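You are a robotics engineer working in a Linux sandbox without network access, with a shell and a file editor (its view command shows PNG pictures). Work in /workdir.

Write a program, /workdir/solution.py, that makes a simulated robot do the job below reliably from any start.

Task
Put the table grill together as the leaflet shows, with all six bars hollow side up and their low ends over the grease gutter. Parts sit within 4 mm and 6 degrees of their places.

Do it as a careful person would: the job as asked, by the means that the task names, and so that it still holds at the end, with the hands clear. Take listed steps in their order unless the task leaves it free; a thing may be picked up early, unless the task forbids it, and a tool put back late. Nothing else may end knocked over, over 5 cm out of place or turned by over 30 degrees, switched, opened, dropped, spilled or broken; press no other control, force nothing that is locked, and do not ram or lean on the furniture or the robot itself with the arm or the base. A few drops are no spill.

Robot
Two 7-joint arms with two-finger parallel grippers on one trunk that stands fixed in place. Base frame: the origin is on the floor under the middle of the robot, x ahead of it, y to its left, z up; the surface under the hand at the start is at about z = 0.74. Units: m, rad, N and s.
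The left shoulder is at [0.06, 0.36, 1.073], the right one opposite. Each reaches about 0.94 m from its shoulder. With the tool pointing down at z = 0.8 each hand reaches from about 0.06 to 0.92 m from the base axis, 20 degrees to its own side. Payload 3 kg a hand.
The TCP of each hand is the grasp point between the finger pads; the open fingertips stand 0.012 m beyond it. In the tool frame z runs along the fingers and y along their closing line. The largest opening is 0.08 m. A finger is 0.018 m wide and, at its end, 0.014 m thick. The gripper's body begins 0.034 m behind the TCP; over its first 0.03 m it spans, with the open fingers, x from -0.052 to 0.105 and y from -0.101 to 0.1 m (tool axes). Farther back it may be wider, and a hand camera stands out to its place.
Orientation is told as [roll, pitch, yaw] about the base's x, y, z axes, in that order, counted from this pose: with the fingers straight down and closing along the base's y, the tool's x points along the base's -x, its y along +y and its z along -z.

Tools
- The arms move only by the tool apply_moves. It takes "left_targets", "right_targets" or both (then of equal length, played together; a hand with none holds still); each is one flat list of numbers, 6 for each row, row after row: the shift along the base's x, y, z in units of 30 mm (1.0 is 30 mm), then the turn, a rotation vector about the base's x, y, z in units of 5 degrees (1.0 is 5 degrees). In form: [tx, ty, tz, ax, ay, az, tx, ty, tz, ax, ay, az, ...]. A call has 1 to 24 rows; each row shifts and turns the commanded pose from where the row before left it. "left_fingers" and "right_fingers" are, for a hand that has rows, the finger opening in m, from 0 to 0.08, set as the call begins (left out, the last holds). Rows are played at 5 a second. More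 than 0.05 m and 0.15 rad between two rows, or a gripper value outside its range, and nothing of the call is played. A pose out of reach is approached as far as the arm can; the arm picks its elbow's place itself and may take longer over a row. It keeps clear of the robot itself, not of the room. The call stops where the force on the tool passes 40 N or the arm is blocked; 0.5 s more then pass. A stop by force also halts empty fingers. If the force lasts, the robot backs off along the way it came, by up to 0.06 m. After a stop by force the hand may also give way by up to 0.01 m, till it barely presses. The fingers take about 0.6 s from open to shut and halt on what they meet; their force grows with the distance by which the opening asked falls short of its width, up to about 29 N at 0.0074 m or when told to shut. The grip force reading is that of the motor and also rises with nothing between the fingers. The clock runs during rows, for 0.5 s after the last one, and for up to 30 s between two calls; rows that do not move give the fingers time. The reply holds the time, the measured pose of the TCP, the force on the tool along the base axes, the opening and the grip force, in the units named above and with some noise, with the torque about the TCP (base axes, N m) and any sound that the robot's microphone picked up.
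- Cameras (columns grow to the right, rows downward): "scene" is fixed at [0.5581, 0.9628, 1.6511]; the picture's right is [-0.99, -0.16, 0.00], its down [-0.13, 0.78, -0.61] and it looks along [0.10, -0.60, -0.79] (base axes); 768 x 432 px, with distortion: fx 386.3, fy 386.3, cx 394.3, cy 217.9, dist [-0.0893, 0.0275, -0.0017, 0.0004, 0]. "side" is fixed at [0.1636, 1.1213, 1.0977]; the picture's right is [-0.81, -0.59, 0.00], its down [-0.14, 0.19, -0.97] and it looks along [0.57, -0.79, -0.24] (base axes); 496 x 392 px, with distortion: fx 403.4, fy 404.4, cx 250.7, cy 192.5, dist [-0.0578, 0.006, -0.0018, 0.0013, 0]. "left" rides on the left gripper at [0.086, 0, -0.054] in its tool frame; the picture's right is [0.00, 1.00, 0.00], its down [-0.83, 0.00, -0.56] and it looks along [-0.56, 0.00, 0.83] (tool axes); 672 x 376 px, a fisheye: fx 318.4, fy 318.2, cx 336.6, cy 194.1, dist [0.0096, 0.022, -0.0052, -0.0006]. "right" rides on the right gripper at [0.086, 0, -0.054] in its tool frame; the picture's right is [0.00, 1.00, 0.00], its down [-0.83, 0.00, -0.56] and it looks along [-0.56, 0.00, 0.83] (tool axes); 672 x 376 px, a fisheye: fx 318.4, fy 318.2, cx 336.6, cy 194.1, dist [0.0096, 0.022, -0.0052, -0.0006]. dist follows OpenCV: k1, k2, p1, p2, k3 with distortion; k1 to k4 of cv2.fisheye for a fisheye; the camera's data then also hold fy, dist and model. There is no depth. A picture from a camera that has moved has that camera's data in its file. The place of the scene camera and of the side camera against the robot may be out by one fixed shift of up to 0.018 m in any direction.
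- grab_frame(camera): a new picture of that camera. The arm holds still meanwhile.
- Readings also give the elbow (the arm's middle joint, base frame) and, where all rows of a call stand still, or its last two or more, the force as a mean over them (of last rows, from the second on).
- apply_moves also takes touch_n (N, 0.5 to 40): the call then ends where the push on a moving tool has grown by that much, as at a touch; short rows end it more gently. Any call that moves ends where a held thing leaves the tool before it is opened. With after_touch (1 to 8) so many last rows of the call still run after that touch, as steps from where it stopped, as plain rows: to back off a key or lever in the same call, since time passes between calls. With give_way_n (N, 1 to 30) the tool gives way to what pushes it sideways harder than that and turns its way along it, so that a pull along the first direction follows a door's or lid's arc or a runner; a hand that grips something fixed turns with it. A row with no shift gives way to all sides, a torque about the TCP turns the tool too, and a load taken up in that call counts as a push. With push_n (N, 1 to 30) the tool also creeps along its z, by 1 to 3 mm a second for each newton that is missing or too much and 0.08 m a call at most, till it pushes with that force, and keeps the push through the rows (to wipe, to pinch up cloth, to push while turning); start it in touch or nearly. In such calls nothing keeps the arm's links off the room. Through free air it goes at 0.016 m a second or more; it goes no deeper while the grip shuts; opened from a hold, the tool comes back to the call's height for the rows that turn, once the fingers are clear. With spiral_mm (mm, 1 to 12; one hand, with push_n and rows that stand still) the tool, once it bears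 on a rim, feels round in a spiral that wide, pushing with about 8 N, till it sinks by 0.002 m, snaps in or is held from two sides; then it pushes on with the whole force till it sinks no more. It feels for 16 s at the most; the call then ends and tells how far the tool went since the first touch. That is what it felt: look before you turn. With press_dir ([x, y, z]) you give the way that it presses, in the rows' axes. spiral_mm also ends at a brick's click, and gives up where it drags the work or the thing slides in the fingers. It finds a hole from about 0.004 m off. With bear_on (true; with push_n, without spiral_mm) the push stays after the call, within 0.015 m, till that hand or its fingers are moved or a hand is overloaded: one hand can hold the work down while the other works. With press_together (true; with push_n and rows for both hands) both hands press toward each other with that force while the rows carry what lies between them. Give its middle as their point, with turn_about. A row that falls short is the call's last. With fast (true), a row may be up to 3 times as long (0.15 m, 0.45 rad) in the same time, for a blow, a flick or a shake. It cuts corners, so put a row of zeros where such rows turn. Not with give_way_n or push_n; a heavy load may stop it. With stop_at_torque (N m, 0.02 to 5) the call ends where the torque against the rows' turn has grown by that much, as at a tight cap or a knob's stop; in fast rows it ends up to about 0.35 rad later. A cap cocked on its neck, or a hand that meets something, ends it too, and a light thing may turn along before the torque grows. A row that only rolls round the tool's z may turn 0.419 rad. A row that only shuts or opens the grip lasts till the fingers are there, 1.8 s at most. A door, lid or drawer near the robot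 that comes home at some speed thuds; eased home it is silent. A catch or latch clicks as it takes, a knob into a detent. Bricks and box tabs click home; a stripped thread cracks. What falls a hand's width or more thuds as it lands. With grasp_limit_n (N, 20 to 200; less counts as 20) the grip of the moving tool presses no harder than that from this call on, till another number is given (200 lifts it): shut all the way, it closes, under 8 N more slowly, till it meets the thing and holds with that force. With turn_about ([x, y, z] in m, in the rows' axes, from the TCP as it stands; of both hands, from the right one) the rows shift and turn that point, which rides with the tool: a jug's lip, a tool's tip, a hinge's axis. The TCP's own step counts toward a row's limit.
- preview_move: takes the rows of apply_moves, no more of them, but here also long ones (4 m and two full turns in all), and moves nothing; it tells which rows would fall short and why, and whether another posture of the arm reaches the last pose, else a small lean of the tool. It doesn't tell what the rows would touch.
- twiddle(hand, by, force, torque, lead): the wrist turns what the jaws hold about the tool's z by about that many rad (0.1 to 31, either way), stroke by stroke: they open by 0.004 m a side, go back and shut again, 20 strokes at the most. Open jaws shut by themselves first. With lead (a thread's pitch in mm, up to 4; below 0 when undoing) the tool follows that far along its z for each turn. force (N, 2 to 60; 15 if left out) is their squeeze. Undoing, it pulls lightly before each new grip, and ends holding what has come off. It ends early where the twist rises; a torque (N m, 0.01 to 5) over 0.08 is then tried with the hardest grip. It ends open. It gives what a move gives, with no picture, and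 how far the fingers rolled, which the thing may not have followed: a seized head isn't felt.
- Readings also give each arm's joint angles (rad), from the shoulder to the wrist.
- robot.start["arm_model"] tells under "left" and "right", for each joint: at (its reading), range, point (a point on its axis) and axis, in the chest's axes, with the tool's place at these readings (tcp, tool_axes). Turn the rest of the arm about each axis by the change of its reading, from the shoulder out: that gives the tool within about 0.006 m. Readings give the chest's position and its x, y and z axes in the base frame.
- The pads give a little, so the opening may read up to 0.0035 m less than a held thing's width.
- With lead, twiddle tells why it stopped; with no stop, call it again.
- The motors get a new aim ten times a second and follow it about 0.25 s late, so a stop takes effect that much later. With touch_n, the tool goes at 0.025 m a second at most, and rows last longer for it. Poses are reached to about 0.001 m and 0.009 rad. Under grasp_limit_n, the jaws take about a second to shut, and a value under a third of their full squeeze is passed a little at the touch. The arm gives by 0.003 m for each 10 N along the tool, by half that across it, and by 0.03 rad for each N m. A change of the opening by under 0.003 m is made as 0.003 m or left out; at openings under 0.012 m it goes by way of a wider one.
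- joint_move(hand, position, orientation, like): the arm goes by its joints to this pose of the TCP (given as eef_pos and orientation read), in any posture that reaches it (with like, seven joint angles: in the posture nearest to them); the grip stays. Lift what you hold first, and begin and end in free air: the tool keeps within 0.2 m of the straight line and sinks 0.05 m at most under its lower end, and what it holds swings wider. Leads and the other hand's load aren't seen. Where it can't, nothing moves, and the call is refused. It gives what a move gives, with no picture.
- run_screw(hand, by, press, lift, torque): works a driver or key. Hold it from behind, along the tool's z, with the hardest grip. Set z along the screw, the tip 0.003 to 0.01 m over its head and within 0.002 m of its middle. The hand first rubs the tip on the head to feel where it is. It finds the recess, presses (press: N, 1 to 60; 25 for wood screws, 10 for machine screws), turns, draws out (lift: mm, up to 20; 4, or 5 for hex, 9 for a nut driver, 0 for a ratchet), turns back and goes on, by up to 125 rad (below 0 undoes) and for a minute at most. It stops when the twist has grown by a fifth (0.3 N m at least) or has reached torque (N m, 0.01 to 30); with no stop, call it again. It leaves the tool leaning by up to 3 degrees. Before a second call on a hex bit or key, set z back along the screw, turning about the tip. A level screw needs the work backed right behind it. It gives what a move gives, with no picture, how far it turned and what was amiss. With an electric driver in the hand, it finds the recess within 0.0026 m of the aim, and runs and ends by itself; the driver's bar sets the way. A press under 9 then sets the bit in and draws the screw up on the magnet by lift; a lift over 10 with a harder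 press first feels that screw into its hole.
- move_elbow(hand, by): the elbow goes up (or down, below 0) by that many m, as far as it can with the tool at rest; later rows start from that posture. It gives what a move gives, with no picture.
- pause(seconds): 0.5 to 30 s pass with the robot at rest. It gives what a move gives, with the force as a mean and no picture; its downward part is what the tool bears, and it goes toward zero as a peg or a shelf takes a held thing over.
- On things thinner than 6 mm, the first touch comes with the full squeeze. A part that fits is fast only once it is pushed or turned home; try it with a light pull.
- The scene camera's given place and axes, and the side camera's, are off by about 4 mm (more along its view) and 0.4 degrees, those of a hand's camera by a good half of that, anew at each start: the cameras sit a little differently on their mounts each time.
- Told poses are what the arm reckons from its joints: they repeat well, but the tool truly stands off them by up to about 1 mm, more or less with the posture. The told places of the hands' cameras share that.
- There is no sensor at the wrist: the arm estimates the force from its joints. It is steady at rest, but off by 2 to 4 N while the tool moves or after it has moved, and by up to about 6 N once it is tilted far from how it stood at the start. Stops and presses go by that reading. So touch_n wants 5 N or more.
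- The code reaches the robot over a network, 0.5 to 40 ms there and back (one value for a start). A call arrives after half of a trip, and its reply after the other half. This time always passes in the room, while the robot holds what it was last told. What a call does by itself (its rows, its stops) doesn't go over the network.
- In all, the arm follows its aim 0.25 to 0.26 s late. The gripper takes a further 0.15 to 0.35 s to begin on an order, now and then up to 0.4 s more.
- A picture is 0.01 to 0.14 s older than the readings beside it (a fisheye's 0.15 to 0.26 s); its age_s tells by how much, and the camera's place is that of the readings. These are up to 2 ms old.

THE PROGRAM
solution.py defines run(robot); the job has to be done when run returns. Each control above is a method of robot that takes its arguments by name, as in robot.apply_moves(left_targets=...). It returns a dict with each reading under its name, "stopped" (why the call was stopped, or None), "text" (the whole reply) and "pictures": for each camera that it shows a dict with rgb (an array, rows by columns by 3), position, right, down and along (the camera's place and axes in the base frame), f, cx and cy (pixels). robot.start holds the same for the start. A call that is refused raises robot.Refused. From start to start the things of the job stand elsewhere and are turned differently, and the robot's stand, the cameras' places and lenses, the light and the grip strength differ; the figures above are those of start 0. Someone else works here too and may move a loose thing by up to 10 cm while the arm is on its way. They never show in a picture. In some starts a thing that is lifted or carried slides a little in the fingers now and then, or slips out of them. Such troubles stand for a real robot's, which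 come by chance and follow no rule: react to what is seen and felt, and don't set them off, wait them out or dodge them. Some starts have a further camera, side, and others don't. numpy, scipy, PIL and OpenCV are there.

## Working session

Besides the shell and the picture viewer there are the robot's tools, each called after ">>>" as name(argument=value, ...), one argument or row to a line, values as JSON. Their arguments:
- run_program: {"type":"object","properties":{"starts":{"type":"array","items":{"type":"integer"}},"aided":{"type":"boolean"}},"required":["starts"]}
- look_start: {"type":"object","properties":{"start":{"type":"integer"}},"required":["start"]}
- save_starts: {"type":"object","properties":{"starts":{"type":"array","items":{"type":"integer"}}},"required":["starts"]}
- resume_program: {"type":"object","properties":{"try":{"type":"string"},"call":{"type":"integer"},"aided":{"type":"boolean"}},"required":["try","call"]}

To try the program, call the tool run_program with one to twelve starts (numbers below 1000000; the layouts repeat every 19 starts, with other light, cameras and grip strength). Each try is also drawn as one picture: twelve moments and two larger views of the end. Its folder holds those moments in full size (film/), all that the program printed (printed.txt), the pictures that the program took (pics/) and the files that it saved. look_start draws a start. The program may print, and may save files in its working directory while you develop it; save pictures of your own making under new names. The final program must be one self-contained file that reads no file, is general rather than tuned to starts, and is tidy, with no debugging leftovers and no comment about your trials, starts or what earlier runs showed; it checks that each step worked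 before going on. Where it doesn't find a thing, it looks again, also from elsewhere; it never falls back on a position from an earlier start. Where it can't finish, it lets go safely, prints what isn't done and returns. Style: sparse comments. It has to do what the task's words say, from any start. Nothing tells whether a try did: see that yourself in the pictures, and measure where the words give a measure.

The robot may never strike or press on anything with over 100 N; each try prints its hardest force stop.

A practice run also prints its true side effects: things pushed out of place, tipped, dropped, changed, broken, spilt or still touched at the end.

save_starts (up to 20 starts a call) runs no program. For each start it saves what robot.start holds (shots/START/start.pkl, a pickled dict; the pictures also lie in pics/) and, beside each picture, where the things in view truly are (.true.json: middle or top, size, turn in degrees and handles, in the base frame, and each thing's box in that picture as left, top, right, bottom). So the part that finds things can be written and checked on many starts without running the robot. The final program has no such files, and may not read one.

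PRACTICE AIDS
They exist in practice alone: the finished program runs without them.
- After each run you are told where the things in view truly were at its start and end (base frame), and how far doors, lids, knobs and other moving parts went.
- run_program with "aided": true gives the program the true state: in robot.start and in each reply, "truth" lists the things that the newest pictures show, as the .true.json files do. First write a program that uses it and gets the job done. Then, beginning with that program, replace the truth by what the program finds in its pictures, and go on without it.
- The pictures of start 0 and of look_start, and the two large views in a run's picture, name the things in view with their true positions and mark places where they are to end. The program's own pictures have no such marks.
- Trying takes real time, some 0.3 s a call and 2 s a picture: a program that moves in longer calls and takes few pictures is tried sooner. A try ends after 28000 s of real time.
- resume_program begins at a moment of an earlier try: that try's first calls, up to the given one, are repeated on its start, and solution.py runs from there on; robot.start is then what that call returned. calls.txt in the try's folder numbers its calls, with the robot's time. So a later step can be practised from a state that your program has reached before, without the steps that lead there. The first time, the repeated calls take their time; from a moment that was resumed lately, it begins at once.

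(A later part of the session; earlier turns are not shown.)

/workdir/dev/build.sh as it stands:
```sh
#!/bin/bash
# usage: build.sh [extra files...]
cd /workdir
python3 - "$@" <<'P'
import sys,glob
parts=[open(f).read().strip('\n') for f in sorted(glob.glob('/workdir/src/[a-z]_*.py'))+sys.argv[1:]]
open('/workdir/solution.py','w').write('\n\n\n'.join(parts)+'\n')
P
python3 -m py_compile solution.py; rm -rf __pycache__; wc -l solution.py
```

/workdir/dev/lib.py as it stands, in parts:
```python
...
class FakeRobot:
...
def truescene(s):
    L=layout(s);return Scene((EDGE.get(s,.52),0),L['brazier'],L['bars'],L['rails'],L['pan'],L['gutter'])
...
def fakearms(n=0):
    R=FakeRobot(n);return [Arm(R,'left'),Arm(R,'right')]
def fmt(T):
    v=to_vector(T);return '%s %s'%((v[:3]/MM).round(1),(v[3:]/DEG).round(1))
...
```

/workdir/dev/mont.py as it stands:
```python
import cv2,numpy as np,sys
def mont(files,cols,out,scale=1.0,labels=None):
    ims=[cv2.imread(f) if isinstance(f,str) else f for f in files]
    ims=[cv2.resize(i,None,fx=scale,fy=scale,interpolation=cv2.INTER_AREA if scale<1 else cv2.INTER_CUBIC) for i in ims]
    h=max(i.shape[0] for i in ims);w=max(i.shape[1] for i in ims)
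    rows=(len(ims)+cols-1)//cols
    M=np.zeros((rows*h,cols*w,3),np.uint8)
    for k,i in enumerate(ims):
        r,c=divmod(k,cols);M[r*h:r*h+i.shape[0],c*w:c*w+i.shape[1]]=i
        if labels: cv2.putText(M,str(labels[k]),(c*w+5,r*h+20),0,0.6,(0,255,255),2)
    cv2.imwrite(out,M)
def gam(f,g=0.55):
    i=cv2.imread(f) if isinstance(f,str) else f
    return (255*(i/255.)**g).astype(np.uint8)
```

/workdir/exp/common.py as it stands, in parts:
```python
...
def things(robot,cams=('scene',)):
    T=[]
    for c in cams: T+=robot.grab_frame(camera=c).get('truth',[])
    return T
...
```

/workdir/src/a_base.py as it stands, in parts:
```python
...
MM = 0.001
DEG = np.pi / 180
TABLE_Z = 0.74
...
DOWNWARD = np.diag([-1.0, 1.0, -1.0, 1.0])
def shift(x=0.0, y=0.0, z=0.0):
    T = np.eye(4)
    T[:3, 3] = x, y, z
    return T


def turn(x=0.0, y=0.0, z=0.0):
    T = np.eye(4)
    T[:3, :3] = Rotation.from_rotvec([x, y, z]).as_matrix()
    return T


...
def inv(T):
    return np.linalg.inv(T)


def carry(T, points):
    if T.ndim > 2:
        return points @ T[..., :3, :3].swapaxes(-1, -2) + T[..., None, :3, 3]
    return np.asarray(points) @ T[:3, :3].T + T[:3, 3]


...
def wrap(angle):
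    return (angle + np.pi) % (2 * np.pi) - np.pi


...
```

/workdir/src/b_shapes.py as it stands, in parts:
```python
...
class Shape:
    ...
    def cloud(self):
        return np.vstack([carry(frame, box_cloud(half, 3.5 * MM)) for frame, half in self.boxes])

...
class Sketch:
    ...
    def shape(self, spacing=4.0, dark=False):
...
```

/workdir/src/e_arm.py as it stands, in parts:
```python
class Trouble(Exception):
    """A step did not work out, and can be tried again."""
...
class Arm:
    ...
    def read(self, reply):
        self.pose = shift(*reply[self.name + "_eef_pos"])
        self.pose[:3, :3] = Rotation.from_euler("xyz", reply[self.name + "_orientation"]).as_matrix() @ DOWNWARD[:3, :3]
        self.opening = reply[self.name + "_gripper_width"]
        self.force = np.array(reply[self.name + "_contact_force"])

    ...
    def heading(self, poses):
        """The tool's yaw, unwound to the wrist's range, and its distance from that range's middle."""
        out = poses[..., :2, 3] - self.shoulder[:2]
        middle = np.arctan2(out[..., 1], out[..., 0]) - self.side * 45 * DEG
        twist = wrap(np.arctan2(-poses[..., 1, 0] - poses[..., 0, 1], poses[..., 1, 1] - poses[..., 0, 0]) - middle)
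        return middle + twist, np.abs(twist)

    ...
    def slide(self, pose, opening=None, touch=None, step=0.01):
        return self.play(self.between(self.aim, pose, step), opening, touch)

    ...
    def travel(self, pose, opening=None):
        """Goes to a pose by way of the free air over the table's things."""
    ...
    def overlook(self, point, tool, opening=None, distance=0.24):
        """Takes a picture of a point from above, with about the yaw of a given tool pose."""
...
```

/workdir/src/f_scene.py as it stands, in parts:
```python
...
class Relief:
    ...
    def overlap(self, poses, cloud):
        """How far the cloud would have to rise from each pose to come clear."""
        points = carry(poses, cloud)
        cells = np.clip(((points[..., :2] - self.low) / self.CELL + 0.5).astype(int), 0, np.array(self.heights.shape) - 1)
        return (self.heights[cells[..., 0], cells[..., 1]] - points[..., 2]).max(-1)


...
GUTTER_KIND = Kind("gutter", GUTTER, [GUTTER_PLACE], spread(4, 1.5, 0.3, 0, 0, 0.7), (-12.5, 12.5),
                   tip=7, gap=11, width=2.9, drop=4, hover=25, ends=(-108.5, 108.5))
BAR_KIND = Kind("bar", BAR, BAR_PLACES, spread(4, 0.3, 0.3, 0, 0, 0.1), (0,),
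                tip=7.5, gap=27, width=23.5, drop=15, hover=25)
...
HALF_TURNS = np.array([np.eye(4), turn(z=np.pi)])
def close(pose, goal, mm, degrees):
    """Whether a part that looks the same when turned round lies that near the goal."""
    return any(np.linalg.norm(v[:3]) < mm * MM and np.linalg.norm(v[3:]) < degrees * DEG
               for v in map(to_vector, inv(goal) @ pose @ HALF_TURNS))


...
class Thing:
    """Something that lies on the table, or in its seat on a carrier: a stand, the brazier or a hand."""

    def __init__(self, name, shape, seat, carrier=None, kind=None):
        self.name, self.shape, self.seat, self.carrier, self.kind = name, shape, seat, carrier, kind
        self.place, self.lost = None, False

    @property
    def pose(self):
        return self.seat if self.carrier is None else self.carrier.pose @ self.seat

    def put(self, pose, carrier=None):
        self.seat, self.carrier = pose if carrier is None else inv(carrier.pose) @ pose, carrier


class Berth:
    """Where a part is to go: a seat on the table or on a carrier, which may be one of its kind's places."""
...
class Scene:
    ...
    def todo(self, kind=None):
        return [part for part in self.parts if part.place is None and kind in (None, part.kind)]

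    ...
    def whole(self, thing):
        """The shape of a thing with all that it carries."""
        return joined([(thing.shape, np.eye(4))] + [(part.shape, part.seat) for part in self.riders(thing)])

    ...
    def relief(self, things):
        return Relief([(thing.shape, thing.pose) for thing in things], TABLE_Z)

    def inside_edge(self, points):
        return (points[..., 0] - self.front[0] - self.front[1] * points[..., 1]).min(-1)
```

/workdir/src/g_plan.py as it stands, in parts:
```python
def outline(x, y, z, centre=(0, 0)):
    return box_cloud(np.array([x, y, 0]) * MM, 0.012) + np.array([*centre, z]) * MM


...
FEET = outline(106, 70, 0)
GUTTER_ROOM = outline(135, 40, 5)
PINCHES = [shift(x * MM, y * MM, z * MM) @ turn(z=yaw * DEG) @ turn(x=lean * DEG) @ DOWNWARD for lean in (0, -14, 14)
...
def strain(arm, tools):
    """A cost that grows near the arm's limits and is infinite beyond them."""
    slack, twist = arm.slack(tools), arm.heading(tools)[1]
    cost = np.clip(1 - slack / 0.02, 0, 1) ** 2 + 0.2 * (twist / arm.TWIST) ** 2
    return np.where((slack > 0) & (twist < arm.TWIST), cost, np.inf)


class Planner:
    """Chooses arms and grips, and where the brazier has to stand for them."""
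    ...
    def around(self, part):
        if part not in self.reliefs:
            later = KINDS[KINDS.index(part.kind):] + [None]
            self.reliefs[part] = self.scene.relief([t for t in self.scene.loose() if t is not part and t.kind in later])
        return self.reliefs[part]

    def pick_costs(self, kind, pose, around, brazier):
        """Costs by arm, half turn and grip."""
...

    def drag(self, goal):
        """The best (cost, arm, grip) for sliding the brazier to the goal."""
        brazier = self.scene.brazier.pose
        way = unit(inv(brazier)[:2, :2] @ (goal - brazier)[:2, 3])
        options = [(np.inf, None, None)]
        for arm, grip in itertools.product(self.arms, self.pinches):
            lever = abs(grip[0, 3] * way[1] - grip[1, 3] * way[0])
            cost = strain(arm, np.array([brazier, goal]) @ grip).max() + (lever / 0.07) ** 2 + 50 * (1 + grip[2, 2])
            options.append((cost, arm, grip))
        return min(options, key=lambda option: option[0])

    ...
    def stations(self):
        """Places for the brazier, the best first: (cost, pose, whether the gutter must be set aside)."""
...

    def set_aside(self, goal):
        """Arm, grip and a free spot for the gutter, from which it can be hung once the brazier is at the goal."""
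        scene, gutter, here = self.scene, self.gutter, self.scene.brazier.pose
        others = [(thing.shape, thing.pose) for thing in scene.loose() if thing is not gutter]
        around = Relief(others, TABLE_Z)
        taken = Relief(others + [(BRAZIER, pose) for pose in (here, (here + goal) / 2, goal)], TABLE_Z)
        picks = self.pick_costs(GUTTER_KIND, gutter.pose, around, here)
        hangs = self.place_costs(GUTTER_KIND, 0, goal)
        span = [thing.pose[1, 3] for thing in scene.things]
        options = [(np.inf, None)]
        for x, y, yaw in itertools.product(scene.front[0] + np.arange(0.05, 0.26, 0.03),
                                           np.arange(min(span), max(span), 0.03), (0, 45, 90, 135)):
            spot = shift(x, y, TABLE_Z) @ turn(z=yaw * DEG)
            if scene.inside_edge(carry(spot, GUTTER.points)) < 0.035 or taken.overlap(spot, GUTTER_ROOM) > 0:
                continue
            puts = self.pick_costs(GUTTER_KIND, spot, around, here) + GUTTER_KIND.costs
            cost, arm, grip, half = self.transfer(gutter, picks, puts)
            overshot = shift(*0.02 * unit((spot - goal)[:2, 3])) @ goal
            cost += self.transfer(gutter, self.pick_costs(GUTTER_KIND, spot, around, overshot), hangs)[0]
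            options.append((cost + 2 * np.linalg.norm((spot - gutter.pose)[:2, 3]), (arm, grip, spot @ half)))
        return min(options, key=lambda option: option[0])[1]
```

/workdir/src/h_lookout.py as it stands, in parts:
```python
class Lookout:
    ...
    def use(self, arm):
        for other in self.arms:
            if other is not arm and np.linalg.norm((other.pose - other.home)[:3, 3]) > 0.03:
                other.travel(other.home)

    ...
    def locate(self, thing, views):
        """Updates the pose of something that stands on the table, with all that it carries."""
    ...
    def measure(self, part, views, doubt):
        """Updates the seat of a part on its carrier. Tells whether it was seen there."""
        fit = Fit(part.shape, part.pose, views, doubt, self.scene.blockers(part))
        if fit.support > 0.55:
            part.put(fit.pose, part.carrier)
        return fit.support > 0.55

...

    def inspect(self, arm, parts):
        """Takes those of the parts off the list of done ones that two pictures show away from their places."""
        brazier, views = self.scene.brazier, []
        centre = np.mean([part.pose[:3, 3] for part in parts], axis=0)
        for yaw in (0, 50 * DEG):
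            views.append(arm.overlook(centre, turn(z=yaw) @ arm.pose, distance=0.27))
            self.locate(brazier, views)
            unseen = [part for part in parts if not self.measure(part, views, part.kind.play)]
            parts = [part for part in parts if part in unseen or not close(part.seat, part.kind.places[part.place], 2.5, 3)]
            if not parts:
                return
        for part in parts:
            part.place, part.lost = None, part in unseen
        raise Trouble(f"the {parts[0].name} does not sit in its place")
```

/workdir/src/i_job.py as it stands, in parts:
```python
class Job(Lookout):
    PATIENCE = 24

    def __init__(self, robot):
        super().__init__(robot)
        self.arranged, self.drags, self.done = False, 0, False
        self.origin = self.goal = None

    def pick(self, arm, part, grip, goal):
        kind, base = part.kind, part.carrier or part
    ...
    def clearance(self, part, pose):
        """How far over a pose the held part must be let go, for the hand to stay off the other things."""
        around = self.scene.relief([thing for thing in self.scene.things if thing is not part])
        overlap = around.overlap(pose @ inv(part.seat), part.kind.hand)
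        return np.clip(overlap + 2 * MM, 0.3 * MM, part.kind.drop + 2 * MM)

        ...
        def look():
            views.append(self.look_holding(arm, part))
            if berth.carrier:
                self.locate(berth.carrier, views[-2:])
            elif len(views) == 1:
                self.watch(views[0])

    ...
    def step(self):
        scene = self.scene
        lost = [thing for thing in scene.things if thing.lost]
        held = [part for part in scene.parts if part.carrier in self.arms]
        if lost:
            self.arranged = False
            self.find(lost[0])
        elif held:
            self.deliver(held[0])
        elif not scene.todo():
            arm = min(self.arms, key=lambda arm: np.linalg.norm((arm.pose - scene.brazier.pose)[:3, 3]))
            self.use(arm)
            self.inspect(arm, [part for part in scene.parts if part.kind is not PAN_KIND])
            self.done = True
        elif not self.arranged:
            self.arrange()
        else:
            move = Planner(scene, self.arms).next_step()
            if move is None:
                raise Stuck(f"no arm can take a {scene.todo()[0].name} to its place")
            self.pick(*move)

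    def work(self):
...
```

```bash
cd /workdir; python3 - <<'P'
p='/workdir/src/h_lookout.py';s=open(p).read()
a=s.index("    def inspect")
s=s[:a]+'''    def inspect(self, arm, parts):
        """Measures how parts sit in their places, from two sides where one of them seems not to."""
        views, centre = [], np.mean([part.pose[:3, 3] for part in parts], axis=0)
        for yaw in (0, -40 * DEG * np.sign(wrap(arm.heading(arm.pose)[0] + arm.side))):
            views.append(arm.overlook(centre, turn(z=yaw) @ arm.pose, distance=0.27))
            self.locate(self.scene.brazier, views)
            unseen = [part for part in parts if not self.measure(part, views, part.kind.play)]
            parts = [part for part in parts if part in unseen or part.astray]
            if not parts:
                return
        for part in unseen:
            part.place, part.lost = None, True
'''
open(p,'w').write(s)
p='/workdir/src/f_scene.py';s=open(p).read()
s=s.replace('''    def put(self''','''    @property
    def astray(self):
        return self.place is not None and not close(self.seat, self.kind.places[self.place], 2.5, 3)

    def put(self''')
open(p,'w').write(s)
p='/workdir/src/i_job.py';s=open(p).read()
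s=s.replace('''    def drag(self''','''    def nudge(self, part):
        """Slides a bar along its notches by the friction of the fingertips on its edges."""
        brazier = self.scene.brazier
        arm, touch = Planner(self.scene, self.arms).touch(part)
        self.use(arm)
        arm.travel(shift(z=0.02) @ part.pose @ touch, 0.012)
        self.locate(brazier, [arm.look()])
        arm.slide(shift(z=0.008) @ part.pose @ touch)
        arm.slide(shift(z=TABLE_Z - brazier.pose[2, 3] - 3 * MM) @ part.pose @ touch, step=0.002)
        way = (inv(part.seat) @ part.kind.places[part.place])[0, 3]
        arm.slide(shift(*part.pose[:3, 0] * (way + np.sign(way) * 1.5 * MM)) @ arm.aim, step=0.002)
        arm.slide(shift(z=0.02) @ arm.aim, step=0.005)
        part.seat = part.seat @ shift(way)
        self.inspect(arm, [part])

    def drag(self''')
s=s.replace('''        if lost:
''','''        astray = [part for part in scene.parts if part.astray]
        if lost:
''')
s=s.replace('''        elif not scene.todo():
''','''        elif astray and astray[0].kind is BAR_KIND:
            self.nudge(astray[0])
        elif astray:
            astray[0].place = None
        elif not scene.todo():
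''')
s=s.replace("            self.done = True\n","            self.done = not any(part.lost or part.astray for part in scene.parts)\n")
s=s.replace("return np.clip(overlap + 2 * MM, 0.3 * MM, part.kind.drop + 2 * MM)","return np.clip(overlap + 2 * MM, 0.3 * MM, part.kind.drop + 2 * MM) + 0.5 * (TABLE_Z - self.scene.brazier.pose[2, 3])")
s=s.replace("PATIENCE = 24","PATIENCE = 6")
s=s.replace('''            if move is None:
                raise Stuck''','''            if move is None:
                self.arranged = False
                raise Trouble''')
open(p,'w').write(s)
p='/workdir/src/g_plan.py';s=open(p).read()
s=s.replace('''    def set_aside(''','''    def touch(self, bar):
        """An arm, and a tool pose in the bar's frame with the fingertips on its edges."""
        options = []
        for arm, x, tilt, half in itertools.product(self.arms, (-0.04, -0.02, 0, 0.02, 0.04), range(-30, 31, 10), HALF_TURNS):
            touch = half @ shift(x, 0, BAR_KIND.top) @ turn(y=tilt * DEG) @ DOWNWARD @ shift(np.sign(tilt) * -0.009, 0, -0.012)
            options.append((strain(arm, bar.pose @ touch) + (x / 0.04) ** 2 + (tilt / 15) ** 2, arm, touch))
        return min(options, key=lambda option: option[0])[1:]

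    def set_aside(''')
open(p,'w').write(s)
P
cd dev; cat > t13.py <<'E'
from lib import *
arms=fakearms(10);S=truescene(10);P=Planner(S,arms);st=P.stations()
print([fmt(t.pose) for t in S.things[:4]],fmt(S.parts[3].pose))
for c,g,cl in st[:12]: print(round(c,1),(g-S.brazier.pose)[:2,3],cl,cl and P.set_aside(g) is not None)
print(P.pick_costs(GUTTER_KIND,P.gutter.pose,P.around(P.gutter),S.brazier.pose).min((1,2)))
for tilt in (-20,0,20):
    t=shift(0,0,0)@turn(y=tilt*DEG)@DOWNWARD@shift(np.sign(tilt)*-0.009,0,-0.012);print(carry(t,np.array([[-.009,0,.012],[.009,0,.012]]))*1000)
E
OMP_NUM_THREADS=1 python3 t13.py
```

```text
['[805.3 224.1 740. ] [ 0.  0. 80.]', '[752. 485. 740.] [0. 0. 3.]', '[ 741.  -136.3  740. ] [  0.   0. -30.]', '[765. 692. 740.] [  0.   0. 153.]'] [646. 213. 740.] [ -0.  -0. -92.]
21.4 [-0.1 -0. ] True False
21.6 [-0.1  -0.02] True False
22.4 [-0.1   0.02] True False
22.4 [-0.1  -0.04] True False
22.5 [-0.08 -0.  ] True False
22.9 [-0.1  -0.06] True False
23.2 [-0.1  -0.08] True False
23.3 [-0.1   0.04] True False
23.9 [-0.08 -0.02] True False
25.9 [-0.08 -0.04] True False
27.6 [-0.08 -0.06] True False
28.0 [-0.08 -0.08] True False
[0.019 0.065]
[[  0.      0.      0.   ]
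 [-16.914   0.     -6.156]]
[[ 9.  0.  0.]
 [-9.  0.  0.]]
[[16.914  0.    -6.156]
 [ 0.     0.     0.   ]]
```

```bash
cd /workdir; ls shots/10/pics
```

```text
000_left.json
000_left.png
000_left.true.json
000_right.json
000_right.png
000_right.true.json
000_scene.json
000_scene.png
000_scene.true.json
000_side.json
000_side.png
000_side.true.json
```

```bash
cd /workdir; sed -i 's/np.sign(tilt) \* -0.009/np.sign(tilt) * 0.009/' src/g_plan.py; cd dev; cat > t14.py <<'E'
from lib import *
ims=[];lab=[]
for s in range(19):
    S=truescene(s);im=np.full((200,480,3),255,np.uint8)
    for t in S.things:
        p=carry(t.pose,t.shape.cloud);u=((0.95-p[:,1])*330).astype(int);v=((1.05-p[:,0])*330).astype(int)
        im[np.clip(v,0,199),np.clip(u,0,479)]={'brazier':(0,0,0),'gutter':(0,0,255),'coal pan':(200,0,0),'bar':(0,100,0),'rail':(120,0,120)}.get(t.name,(100,200,230))
    im[int((1.05-S.front[0])*330)]=128;im[:,int(.95*330)]=200
    ims.append(im);lab.append(str(s))
mont(ims,4,'m1.png',1,lab)
E
OMP_NUM_THREADS=1 python3 t14.py
```

```text
(no output)
```

View /workdir/dev/m1.png

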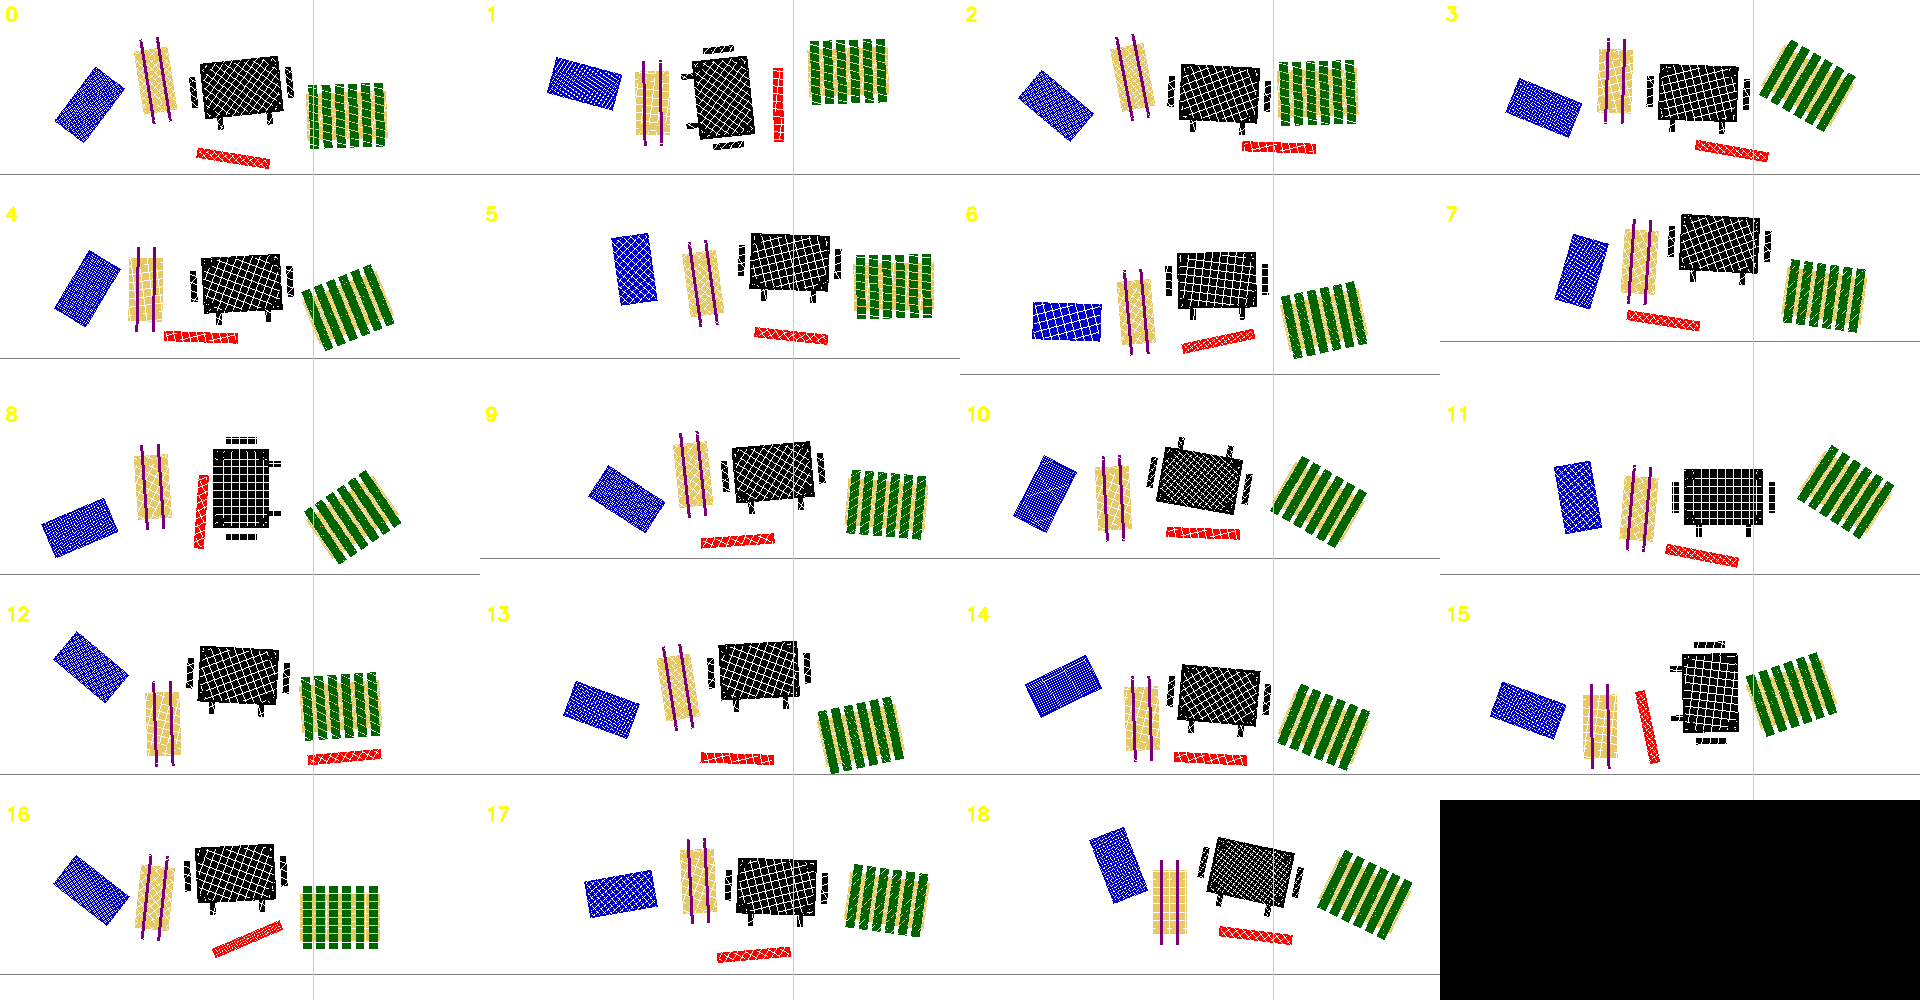

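```bash
cd /workdir; python3 - <<'P'
p='/workdir/src/g_plan.py';s=open(p).read()
s=s.replace("outline(135, 40, 5)","outline(128, 32, 5)")
s=s.replace("np.arange(0.05, 0.26, 0.03)","np.arange(0.045, 0.26, 0.03)").replace("GUTTER.points)) < 0.035","GUTTER.points)) < 0.03")
open(p,'w').write(s)
P
cd dev; cat > sim.py <<'E'
from lib import *
class Sim(Job):
    def __init__(s,n,seed,target):
        super().__init__(FakeRobot(n));s.n=n;s.rng=np.random.default_rng(seed);s.target=target;s.out=[];s.worst=1
    def survey(s):
        s.scene=truescene(s.n)
        for t in s.scene.things:
            if t.carrier is None: t.put(shift(*s.rng.normal(size=2)*0.002)@t.pose)
    def use(s,a): pass
    def check_hold(s,a,p): pass
    def find(s,t): t.lost=False
    def inspect(s,a,p): pass
    def near(s,t):
        S=s.scene
        if t is None or t.name!=s.target: return
        s.target=None
        rel=S.relief([o for o in S.things if o is not t and o.carrier is not t and o.carrier not in s.arms]);pts=S.whole(t).cloud[::7].copy();pts[:,2]=0.003
        for _ in range(200):
            a=s.rng.uniform(0,7);d=s.rng.uniform(0.05,0.1);T=shift(d*np.cos(a),d*np.sin(a))@t.pose
            far=min(np.linalg.norm((T[:2,3]-x.shoulder[:2])) for x in s.arms)
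            if rel.overlap(T,pts)<0 and S.inside_edge(carry(T,pts))>0.01 and far<max(0.80,min(np.linalg.norm((t.pose[:2,3]-x.shoulder[:2])) for x in s.arms)):
                s.out.append('[%s %+.0f %+.0f]'%(t.name,*(T-t.pose)[:2,3]*100));t.put(T);t.lost=True;raise Trouble('moved')
    def pick(s,arm,part,grip,goal):
        s.near(part.carrier or part)
        s.origin,s.goal=Berth(part.seat,part.carrier),goal
        arm.pose=part.pose@grip;part.carrier,part.seat=arm,inv(grip)
    def place(s,arm,part,b):
        s.near(b.carrier)
        g=inv(part.seat);g=g if g[1,1]>0 else HALF_TURNS[1]@g
        s.out.append(f'{part.name[0]}{"-" if b.place is None else b.place}{arm.name[0].upper()}'+("(%.0f,%.0f)"%((g@shift(z=.012))[0,3]/MM,np.degrees(np.arctan2(-g[0,2],-g[2,2]))) if VERB else ''))
        part.seat,part.carrier,part.place=b.seat,b.carrier,b.place
    def drag(s,arm,grip,goal):
        B=s.scene.brazier;s.near(B);s.drags+=1;s.out.append('drag%s(%.0f,%.0f)'%(arm.name[0].upper(),*(goal-B.pose)[:2,3]*100))
        B.put(shift(*s.rng.normal(size=2)*0.003)@goal@turn(z=s.rng.normal()*2*DEG))
VERB=os.environ.get('V')
import builtins
_p=print
def print(*a,**k): pass
for target in sys.argv[1].split(','):
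  for n in (map(int,sys.argv[3:]) if len(sys.argv)>3 else range(19)):
    j=Sim(n,int(sys.argv[2])+n,target);t0=time.time()
    try: j.work();r='ok'
    except Stuck as e: r='FAIL '+str(e)
    _p(n,r,' '.join(j.out),'%.0fs'%(time.time()-t0),flush=True)
E
sed -i 's/^_p=print/_p=print\nimport lib;lib.print=lambda *a,**k:None/' sim.py
(OMP_NUM_THREADS=1 python3 sim.py none 0 > o1.txt 2>&1 &); OMP_NUM_THREADS=1 python3 sim.py brazier 0 > o2.txt 2>&1; cat o1.txt o2.txt
```

```text
0 ok c0L r1L r0L g0L b1L b4L b3L b2L b0L b5R 3s
1 ok g-R dragL(-8,-8) c0L r1L r0L g0L b5R b3R b4R b1R b2R b0L 9s
2 ok dragL(-4,4) c0L r0L r1L g0R b2L b1L b3R b4R b5R b0L 5s
3 ok g-R dragL(-12,-2) c0L r1L r0L g0R b3R b4R b5R b2R b1R b0R 8s
4 ok dragL(-4,-4) c0L r0L r1L g0L b5R b0L b2L b1L b4R b3R 7s
5 ok g-R dragL(-16,4) c0L r0L r1L g0R b4R b2R b5R b3R b1R b0R 9s
6 ok dragL(-4,-6) c0L r1L r0L g0L b1L b0L b2L b5R b4R b3R 7s
7 ok g-L dragL(-18,2) c0L r0L r1L g0L b5R b1R b2R b3R b4R b0L 7s
8 ok dragL(-6,-8) c0L r0L r1L g0L b0R b1R b2R b4L b3L b5L 11s
9 ok dragL(-8,-2) c0L r0L r1L g0L b1R b2R b5R b4R b3R b0R 5s
10 ok g-L dragL(-10,-0) c0L r1L r0L g0L b0R b1L b2L b5L b3L b4L 9s
11 ok c0L r1L r0L g0R b3R b4R b5R b2R b1R b0R 4s
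12 ok dragL(-8,2) c0L r0L r1L g0L b4L b3L b2L b1L b5R b0L 5s
13 ok dragL(-8,-0) c0L r1L r0L g0L b4R b2L b1L b3R b5R b0L 5s
14 ok c0L r1L r0L g0R b5R b4L b3L b2L b1L b0L 2s
15 ok dragR(-10,4) c0L r1L r0L g0L b1L b0L b4R b5R b3R b2R 8s
16 ok dragL(-4,4) c0L r1L r0L g0L b5L b2L b4L b3L b1L b0L 5s
17 ok dragR(-6,-0) c0L r0L r1L g0L b3R b4R b2R b5R b1R b0R 6s
18 ok g-L dragL(-14,-4) c0L r1L r0L g0R b4R b3R b2R b5R b1R b0R 10s
0 ok [brazier +4 -3] c0L dragL(-4,-0) r1L r0L g0R b5R b1L b2L b4L b3L b0L 8s
1 ok g-R [brazier +4 -7] dragL(-12,-2) c0L r1L r0L g0L b3R b5R b4R b1R b2R b0L 14s
2 ok [brazier +7 +4] dragL(-12,-0) c0L r1L r0L g0R b2L b1L b3R b4R b5R b0L 7s
3 ok g-R [brazier -7 +3] dragR(-6,-4) c0L r1L r0L g0R b3R b2R b4R b5R b1R b0R 10s
4 ok [brazier +6 +4] dragL(-10,-8) c0L r1L r0L g0L b0L b2L b1L b5R b4R b3R 9s
5 ok g-R [brazier -10 +1] dragR(-6,2) c0L r0L r1L g0R b4R b3R b2R b0R b1R b5R 11s
6 ok [brazier +1 -6] dragL(-4,-0) c0L r1L r0L g0L b2L b0L b1L b5R b4R b3R 10s
7 ok g-L [brazier -7 -3] dragL(-10,6) c0L r0L r1L g0L b0L b5R b4R b3R b2R b1R 10s
8 ok [brazier +6 -4] dragL(-12,-4) c0L r0L r1L g0L b1R b0R b2R b3L b4L b5L 17s
9 ok [brazier -5 -1] c0L r1L r0L g0L b3R b5R b4R b1R b2R b0R 5s
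10 ok g-L [brazier -6 -3] dragL(-4,2) c0L r1L r0L g0L b0R b1L b2L b5L b3L b4L 12s
11 ok [brazier -0 -6] c0L r1L r0L g0L b5R b4R b3R b2R b1R b0R 7s
12 ok [brazier -7 +2] c0L r0L r1L g0L b4L b3L b2L b1L b5R b0L 4s
13 ok [brazier -5 -3] c0L r1L r0L g0R b2L b1L b0L b5R b4R b3R 5s
14 ok [brazier +3 -5] c0L dragL(-2,8) r1L r0L g0L b2L b5L b3L b4L b0L b1L 5s
15 ok [brazier -6 +2] c0L r1L r0L g0L b3R b4R b5R b1L b2L b0L 9s
16 ok [brazier -5 +3] c0L r1L r0L g0L b2L b4L b3L b5L b1L b0L 5s
17 ok [brazier -3 -5] dragR(-4,6) dragL(-2,-6) dragR(4,4) c0L r0L r1L g0L b3R b5R b1R b4R b2R b0R 17s
18 ok g-L [brazier -8 +2] dragR(-8,-4) c0L r1L r0L g0L b3R b2R b1R b4R b5R b0R 13s
```

```bash
cd /workdir; dev/build.sh exp/common.py exp/trace.py; cd dev; (OMP_NUM_THREADS=1 python3 sim.py "coal pan,gutter,bar stand,rail stand,brazier" 100 > o1.txt 2>&1 &)
```

```text
1413 solution.py
```

>>> run_program(
  starts=[3,4,5,6,7,8],
)

```text
start 3: the program ran to its end; ended at 623 s after 333 calls; force stops 0; side effects: none; picture: runs/013_start3/film.png
truly, at the start (base frame, m): table brazier middle [0.75, 0.168, 0.789], turned -92.0 degrees; coal pan middle [0.723, 0.635, 0.754], turned 68.0 degrees; grease gutter middle [0.592, 0.066, 0.75], turned -100.0 degrees; notched rail middle [0.805, 0.444, 0.771], turned -2.0 degrees; notched rail middle [0.803, 0.394, 0.771], turned -2.0 degrees; grill bar middle [0.84, -0.076, 0.769], turned -120.0 degrees; grill bar middle [0.82, -0.111, 0.769], turned -120.0 degrees; grill bar middle [0.8, -0.146, 0.769], turned -120.0 degrees; grill bar middle [0.78, -0.181, 0.769], turned -120.0 degrees; grill bar middle [0.761, -0.215, 0.769], turned -120.0 degrees; grill bar middle [0.741, -0.25, 0.769], turned -120.0 degrees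; slotted block middle [0.804, 0.419, 0.752], turned -92.0 degrees; notched block middle [0.79, -0.163, 0.754], turned -120.0 degrees
truly, at the end (base frame, m): table brazier middle [0.651, 0.147, 0.789], turned -92.0 degrees; coal pan middle [0.667, 0.146, 0.778], turned 88.0 degrees; grease gutter middle [0.57, 0.15, 0.808], turned -92.0 degrees; notched rail middle [0.608, 0.15, 0.823], turned -92.0 degrees; notched rail middle [0.728, 0.145, 0.831], turned -92.0 degrees; grill bar middle [0.658, 0.238, 0.846], turned -92.0 degrees; grill bar middle [0.657, 0.202, 0.846], turned -92.0 degrees; grill bar middle [0.656, 0.166, 0.846], turned -92.0 degrees; grill bar middle [0.655, 0.13, 0.846], turned -92.0 degrees; grill bar middle [0.654, 0.094, 0.846], turned -92.0 degrees; grill bar middle [0.653, 0.058, 0.846], turned -92.0 degrees
The grill is put together.
real 601 cpu 50

start 4: the program ran to its end; ended at 208 s after 105 calls; force stops 0; side effects: none; picture: runs/013_start4/film.png
truly, at the start (base frame, m): table brazier middle [0.778, 0.216, 0.789], turned -87.0 degrees; coal pan middle [0.781, 0.685, 0.754], turned 149.0 degrees; grease gutter middle [0.634, 0.341, 0.75], turned -92.0 degrees; notched rail middle [0.779, 0.533, 0.771], turned -1.0 degrees; notched rail middle [0.778, 0.483, 0.771], turned -1.0 degrees; grill bar middle [0.685, -0.012, 0.769], turned -68.0 degrees; grill bar middle [0.701, -0.049, 0.769], turned -68.0 degrees; grill bar middle [0.716, -0.086, 0.769], turned -68.0 degrees; grill bar middle [0.731, -0.123, 0.769], turned -68.0 degrees; grill bar middle [0.746, -0.16, 0.769], turned -68.0 degrees; grill bar middle [0.762, -0.197, 0.769], turned -68.0 degrees; notched block middle [0.723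, -0.104, 0.754], turned -68.0 degrees
truly, at the end (base frame, m): table brazier middle [0.736, 0.182, 0.789], turned -86.0 degrees; coal pan middle [0.751, 0.187, 0.778], turned 94.0 degrees; grease gutter middle [0.634, 0.341, 0.75], turned -92.0 degrees; notched rail middle [0.779, 0.533, 0.771], turned -1.0 degrees; notched rail middle [0.778, 0.483, 0.771], turned -1.0 degrees; grill bar middle [0.685, -0.012, 0.769], turned -68.0 degrees; grill bar middle [0.701, -0.049, 0.769], turned -68.0 degrees; grill bar middle [0.716, -0.086, 0.769], turned -68.0 degrees; grill bar middle [0.731, -0.123, 0.769], turned -68.0 degrees; grill bar middle [0.746, -0.16, 0.769], turned -68.0 degrees; grill bar middle [0.762, -0.197, 0.769], turned -68.0 degrees
Trying again: the fingers did not get round the coal pan.
Trying again: the fingers did not get round the coal pan.
Trying again: the fingers did not get round the coal pan.
Trying again: the fingers did not get round the coal pan.
Trying again: the fingers did not get round the coal pan.
Trying again: the fingers did not get round the coal pan.
Trying again: the fingers did not get round the coal pan.
Not finished: too many steps went wrong.
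real 204 cpu 25

start 5: the program ran to its end; ended at 175 s after 72 calls; force stops 0; side effects: grill pan is still touched; picture: runs/013_start5/film.png
truly, at the start (base frame, m): table brazier middle [0.843, 0.012, 0.789], turned -92.0 degrees; coal pan middle [0.84, 0.482, 0.754], turned 8.0 degrees; grease gutter middle [0.638, 0.007, 0.75], turned 84.0 degrees; notched rail middle [0.794, 0.298, 0.771], turned 8.0 degrees; notched rail middle [0.8, 0.249, 0.771], turned 8.0 degrees; grill bar middle [0.786, -0.204, 0.769], turned -89.0 degrees; grill bar middle [0.786, -0.244, 0.769], turned -89.0 degrees; grill bar middle [0.787, -0.284, 0.769], turned -89.0 degrees; grill bar middle [0.788, -0.324, 0.769], turned -89.0 degrees; grill bar middle [0.789, -0.364, 0.769], turned -89.0 degrees; grill bar middle [0.79, -0.404, 0.769], turned -89.0 degrees; slotted block middle [0.797, 0.273, 0.752], turned -82.0 degrees
truly, at the end (base frame, m): table brazier middle [0.67, 0.068, 0.789], turned -91.0 degrees; coal pan middle [0.466, 0.613, 1.04], turned 0.0 degrees; grease gutter middle [0.646, -0.256, 0.75], turned 90.0 degrees; notched rail middle [0.794, 0.298, 0.771], turned 8.0 degrees; notched rail middle [0.8, 0.249, 0.771], turned 8.0 degrees; grill bar middle [0.786, -0.204, 0.769], turned -89.0 degrees; grill bar middle [0.786, -0.244, 0.769], turned -89.0 degrees; grill bar middle [0.787, -0.284, 0.769], turned -89.0 degrees; grill bar middle [0.788, -0.324, 0.769], turned -89.0 degrees; grill bar middle [0.789, -0.364, 0.769], turned -89.0 degrees; grill bar middle [0.79, -0.404, 0.769], turned -89.0 degrees
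Trying again: the brazier is no longer where it was.
Not finished: the coal pan lies askew in the fingers.
real 197 cpu 28

start 6: the program ran to its end; ended at 433 s after 232 calls; force stops 1, the hardest at 40 N; side effects: grill bar is still touched; picture: runs/013_start6/film.png
truly, at the start (base frame, m): table brazier middle [0.789, 0.171, 0.789], turned -89.0 degrees; coal pan middle [0.681, 0.626, 0.754], turned -92.0 degrees; grease gutter middle [0.622, 0.167, 0.75], turned -78.0 degrees; notched rail middle [0.708, 0.441, 0.771], turned 5.0 degrees; notched rail middle [0.712, 0.391, 0.771], turned 5.0 degrees; grill bar middle [0.665, -0.055, 0.769], turned -78.0 degrees; grill bar middle [0.673, -0.095, 0.769], turned -78.0 degrees; grill bar middle [0.682, -0.134, 0.769], turned -78.0 degrees; grill bar middle [0.69, -0.173, 0.769], turned -78.0 degrees; grill bar middle [0.698, -0.212, 0.769], turned -78.0 degrees; grill bar middle [0.707, -0.251, 0.769], turned -78.0 degrees; notched block middle [0.686, -0.153, 0.754], turned -78.0 degrees; slotted block middle [0.71, 0.416, 0.752], turned -85.0 degrees
truly, at the end (base frame, m): table brazier middle [0.749, 0.117, 0.789], turned -87.0 degrees; coal pan middle [0.768, 0.118, 0.778], turned -87.0 degrees; grease gutter middle [0.668, 0.113, 0.808], turned -88.0 degrees; notched rail middle [0.827, 0.121, 0.831], turned -87.0 degrees; notched rail middle [0.708, 0.115, 0.823], turned -87.0 degrees; grill bar middle [0.435, 0.559, 1.036], turned -91.0 degrees; grill bar middle [0.673, -0.095, 0.769], turned -78.0 degrees; grill bar middle [0.682, -0.134, 0.769], turned -78.0 degrees; grill bar middle [0.69, -0.173, 0.769], turned -78.0 degrees; grill bar middle [0.698,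 -0.212, 0.769], turned -78.0 degrees; grill bar middle [0.707, -0.251, 0.769], turned -78.0 degrees
Not finished: the bar lies askew in the fingers.
real 446 cpu 34

start 7: the program ran to its end; ended at 614 s after 318 calls; force stops 0; side effects: none; picture: runs/013_start7/film.png
truly, at the start (base frame, m): table brazier middle [0.899, 0.104, 0.789], turned -93.0 degrees; coal pan middle [0.833, 0.521, 0.754], turned 164.0 degrees; grease gutter middle [0.684, 0.273, 0.75], turned -99.0 degrees; notched rail middle [0.864, 0.37, 0.771], turned -4.0 degrees; notched rail middle [0.861, 0.32, 0.771], turned -4.0 degrees; grill bar middle [0.773, -0.115, 0.769], turned -98.0 degrees; grill bar middle [0.767, -0.155, 0.769], turned -98.0 degrees; grill bar middle [0.762, -0.194, 0.769], turned -98.0 degrees; grill bar middle [0.756, -0.234, 0.769], turned -98.0 degrees; grill bar middle [0.751, -0.274, 0.769], turned -98.0 degrees; grill bar middle [0.746, -0.313, 0.769], turned -98.0 degrees; notched block middle [0.759, -0.214, 0.754], turned -98.0 degrees
truly, at the end (base frame, m): table brazier middle [0.719, 0.123, 0.789], turned -93.0 degrees; coal pan middle [0.74, 0.122, 0.778], turned 87.0 degrees; grease gutter middle [0.637, 0.128, 0.808], turned -93.0 degrees; notched rail middle [0.797, 0.12, 0.831], turned -93.0 degrees; notched rail middle [0.677, 0.126, 0.823], turned 87.0 degrees; grill bar middle [0.72, 0.033, 0.846], turned -93.0 degrees; grill bar middle [0.728, 0.213, 0.846], turned -93.0 degrees; grill bar middle [0.722, 0.069, 0.846], turned -93.0 degrees; grill bar middle [0.723, 0.105, 0.846], turned -93.0 degrees; grill bar middle [0.725, 0.141, 0.846], turned -93.0 degrees; grill bar middle [0.726, 0.177, 0.846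], turned -93.0 degrees
The grill is put together.
real 591 cpu 49

start 8: the program ran to its end; ended at 678 s after 358 calls; force stops 0; side effects: none; picture: runs/013_start8/film.png
truly, at the start (base frame, m): table brazier middle [0.781, 0.201, 0.789], turned 0.0 degrees; coal pan middle [0.662, 0.708, 0.754], turned -67.0 degrees; grease gutter middle [0.711, 0.34, 0.75], turned -4.0 degrees; notched rail middle [0.785, 0.512, 0.771], turned 4.0 degrees; notched rail middle [0.788, 0.462, 0.771], turned 4.0 degrees; grill bar middle [0.639, -0.035, 0.769], turned -56.0 degrees; grill bar middle [0.661, -0.068, 0.769], turned -56.0 degrees; grill bar middle [0.683, -0.102, 0.769], turned -56.0 degrees; grill bar middle [0.706, -0.135, 0.769], turned -56.0 degrees; grill bar middle [0.728, -0.168, 0.769], turned -56.0 degrees; grill bar middle [0.75, -0.202, 0.769], turned -56.0 degrees; slotted block middle [0.786, 0.487, 0.752], turned -86.0 degrees
truly, at the end (base frame, m): table brazier middle [0.703, 0.117, 0.789], turned 0.0 degrees; coal pan middle [0.703, 0.135, 0.778], turned 0.0 degrees; grease gutter middle [0.704, 0.034, 0.808], turned -180.0 degrees; notched rail middle [0.702, 0.195, 0.831], turned 0.0 degrees; notched rail middle [0.702, 0.075, 0.823], turned 0.0 degrees; grill bar middle [0.72, 0.122, 0.846], turned 0.0 degrees; grill bar middle [0.792, 0.124, 0.846], turned -180.0 degrees; grill bar middle [0.756, 0.124, 0.846], turned -180.0 degrees; grill bar middle [0.612, 0.121, 0.846], turned 0.0 degrees; grill bar middle [0.688, 0.1, 0.847], turned -8.0 degrees; grill bar middle [0.648, 0.111, 0.845], turned 0.0 degrees
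Trying again: the brazier is no longer where it was.
Trying again: the rail stand is no longer where it was.
Trying again: the gutter is no longer where it was.
Trying again: the gutter is no longer where it was.
Trying again: the fingers did not get round the gutter.
Trying again: the left hand met something.
Trying again: the left hand met something.
Not finished: too many steps went wrong.
real 652 cpu 65
```

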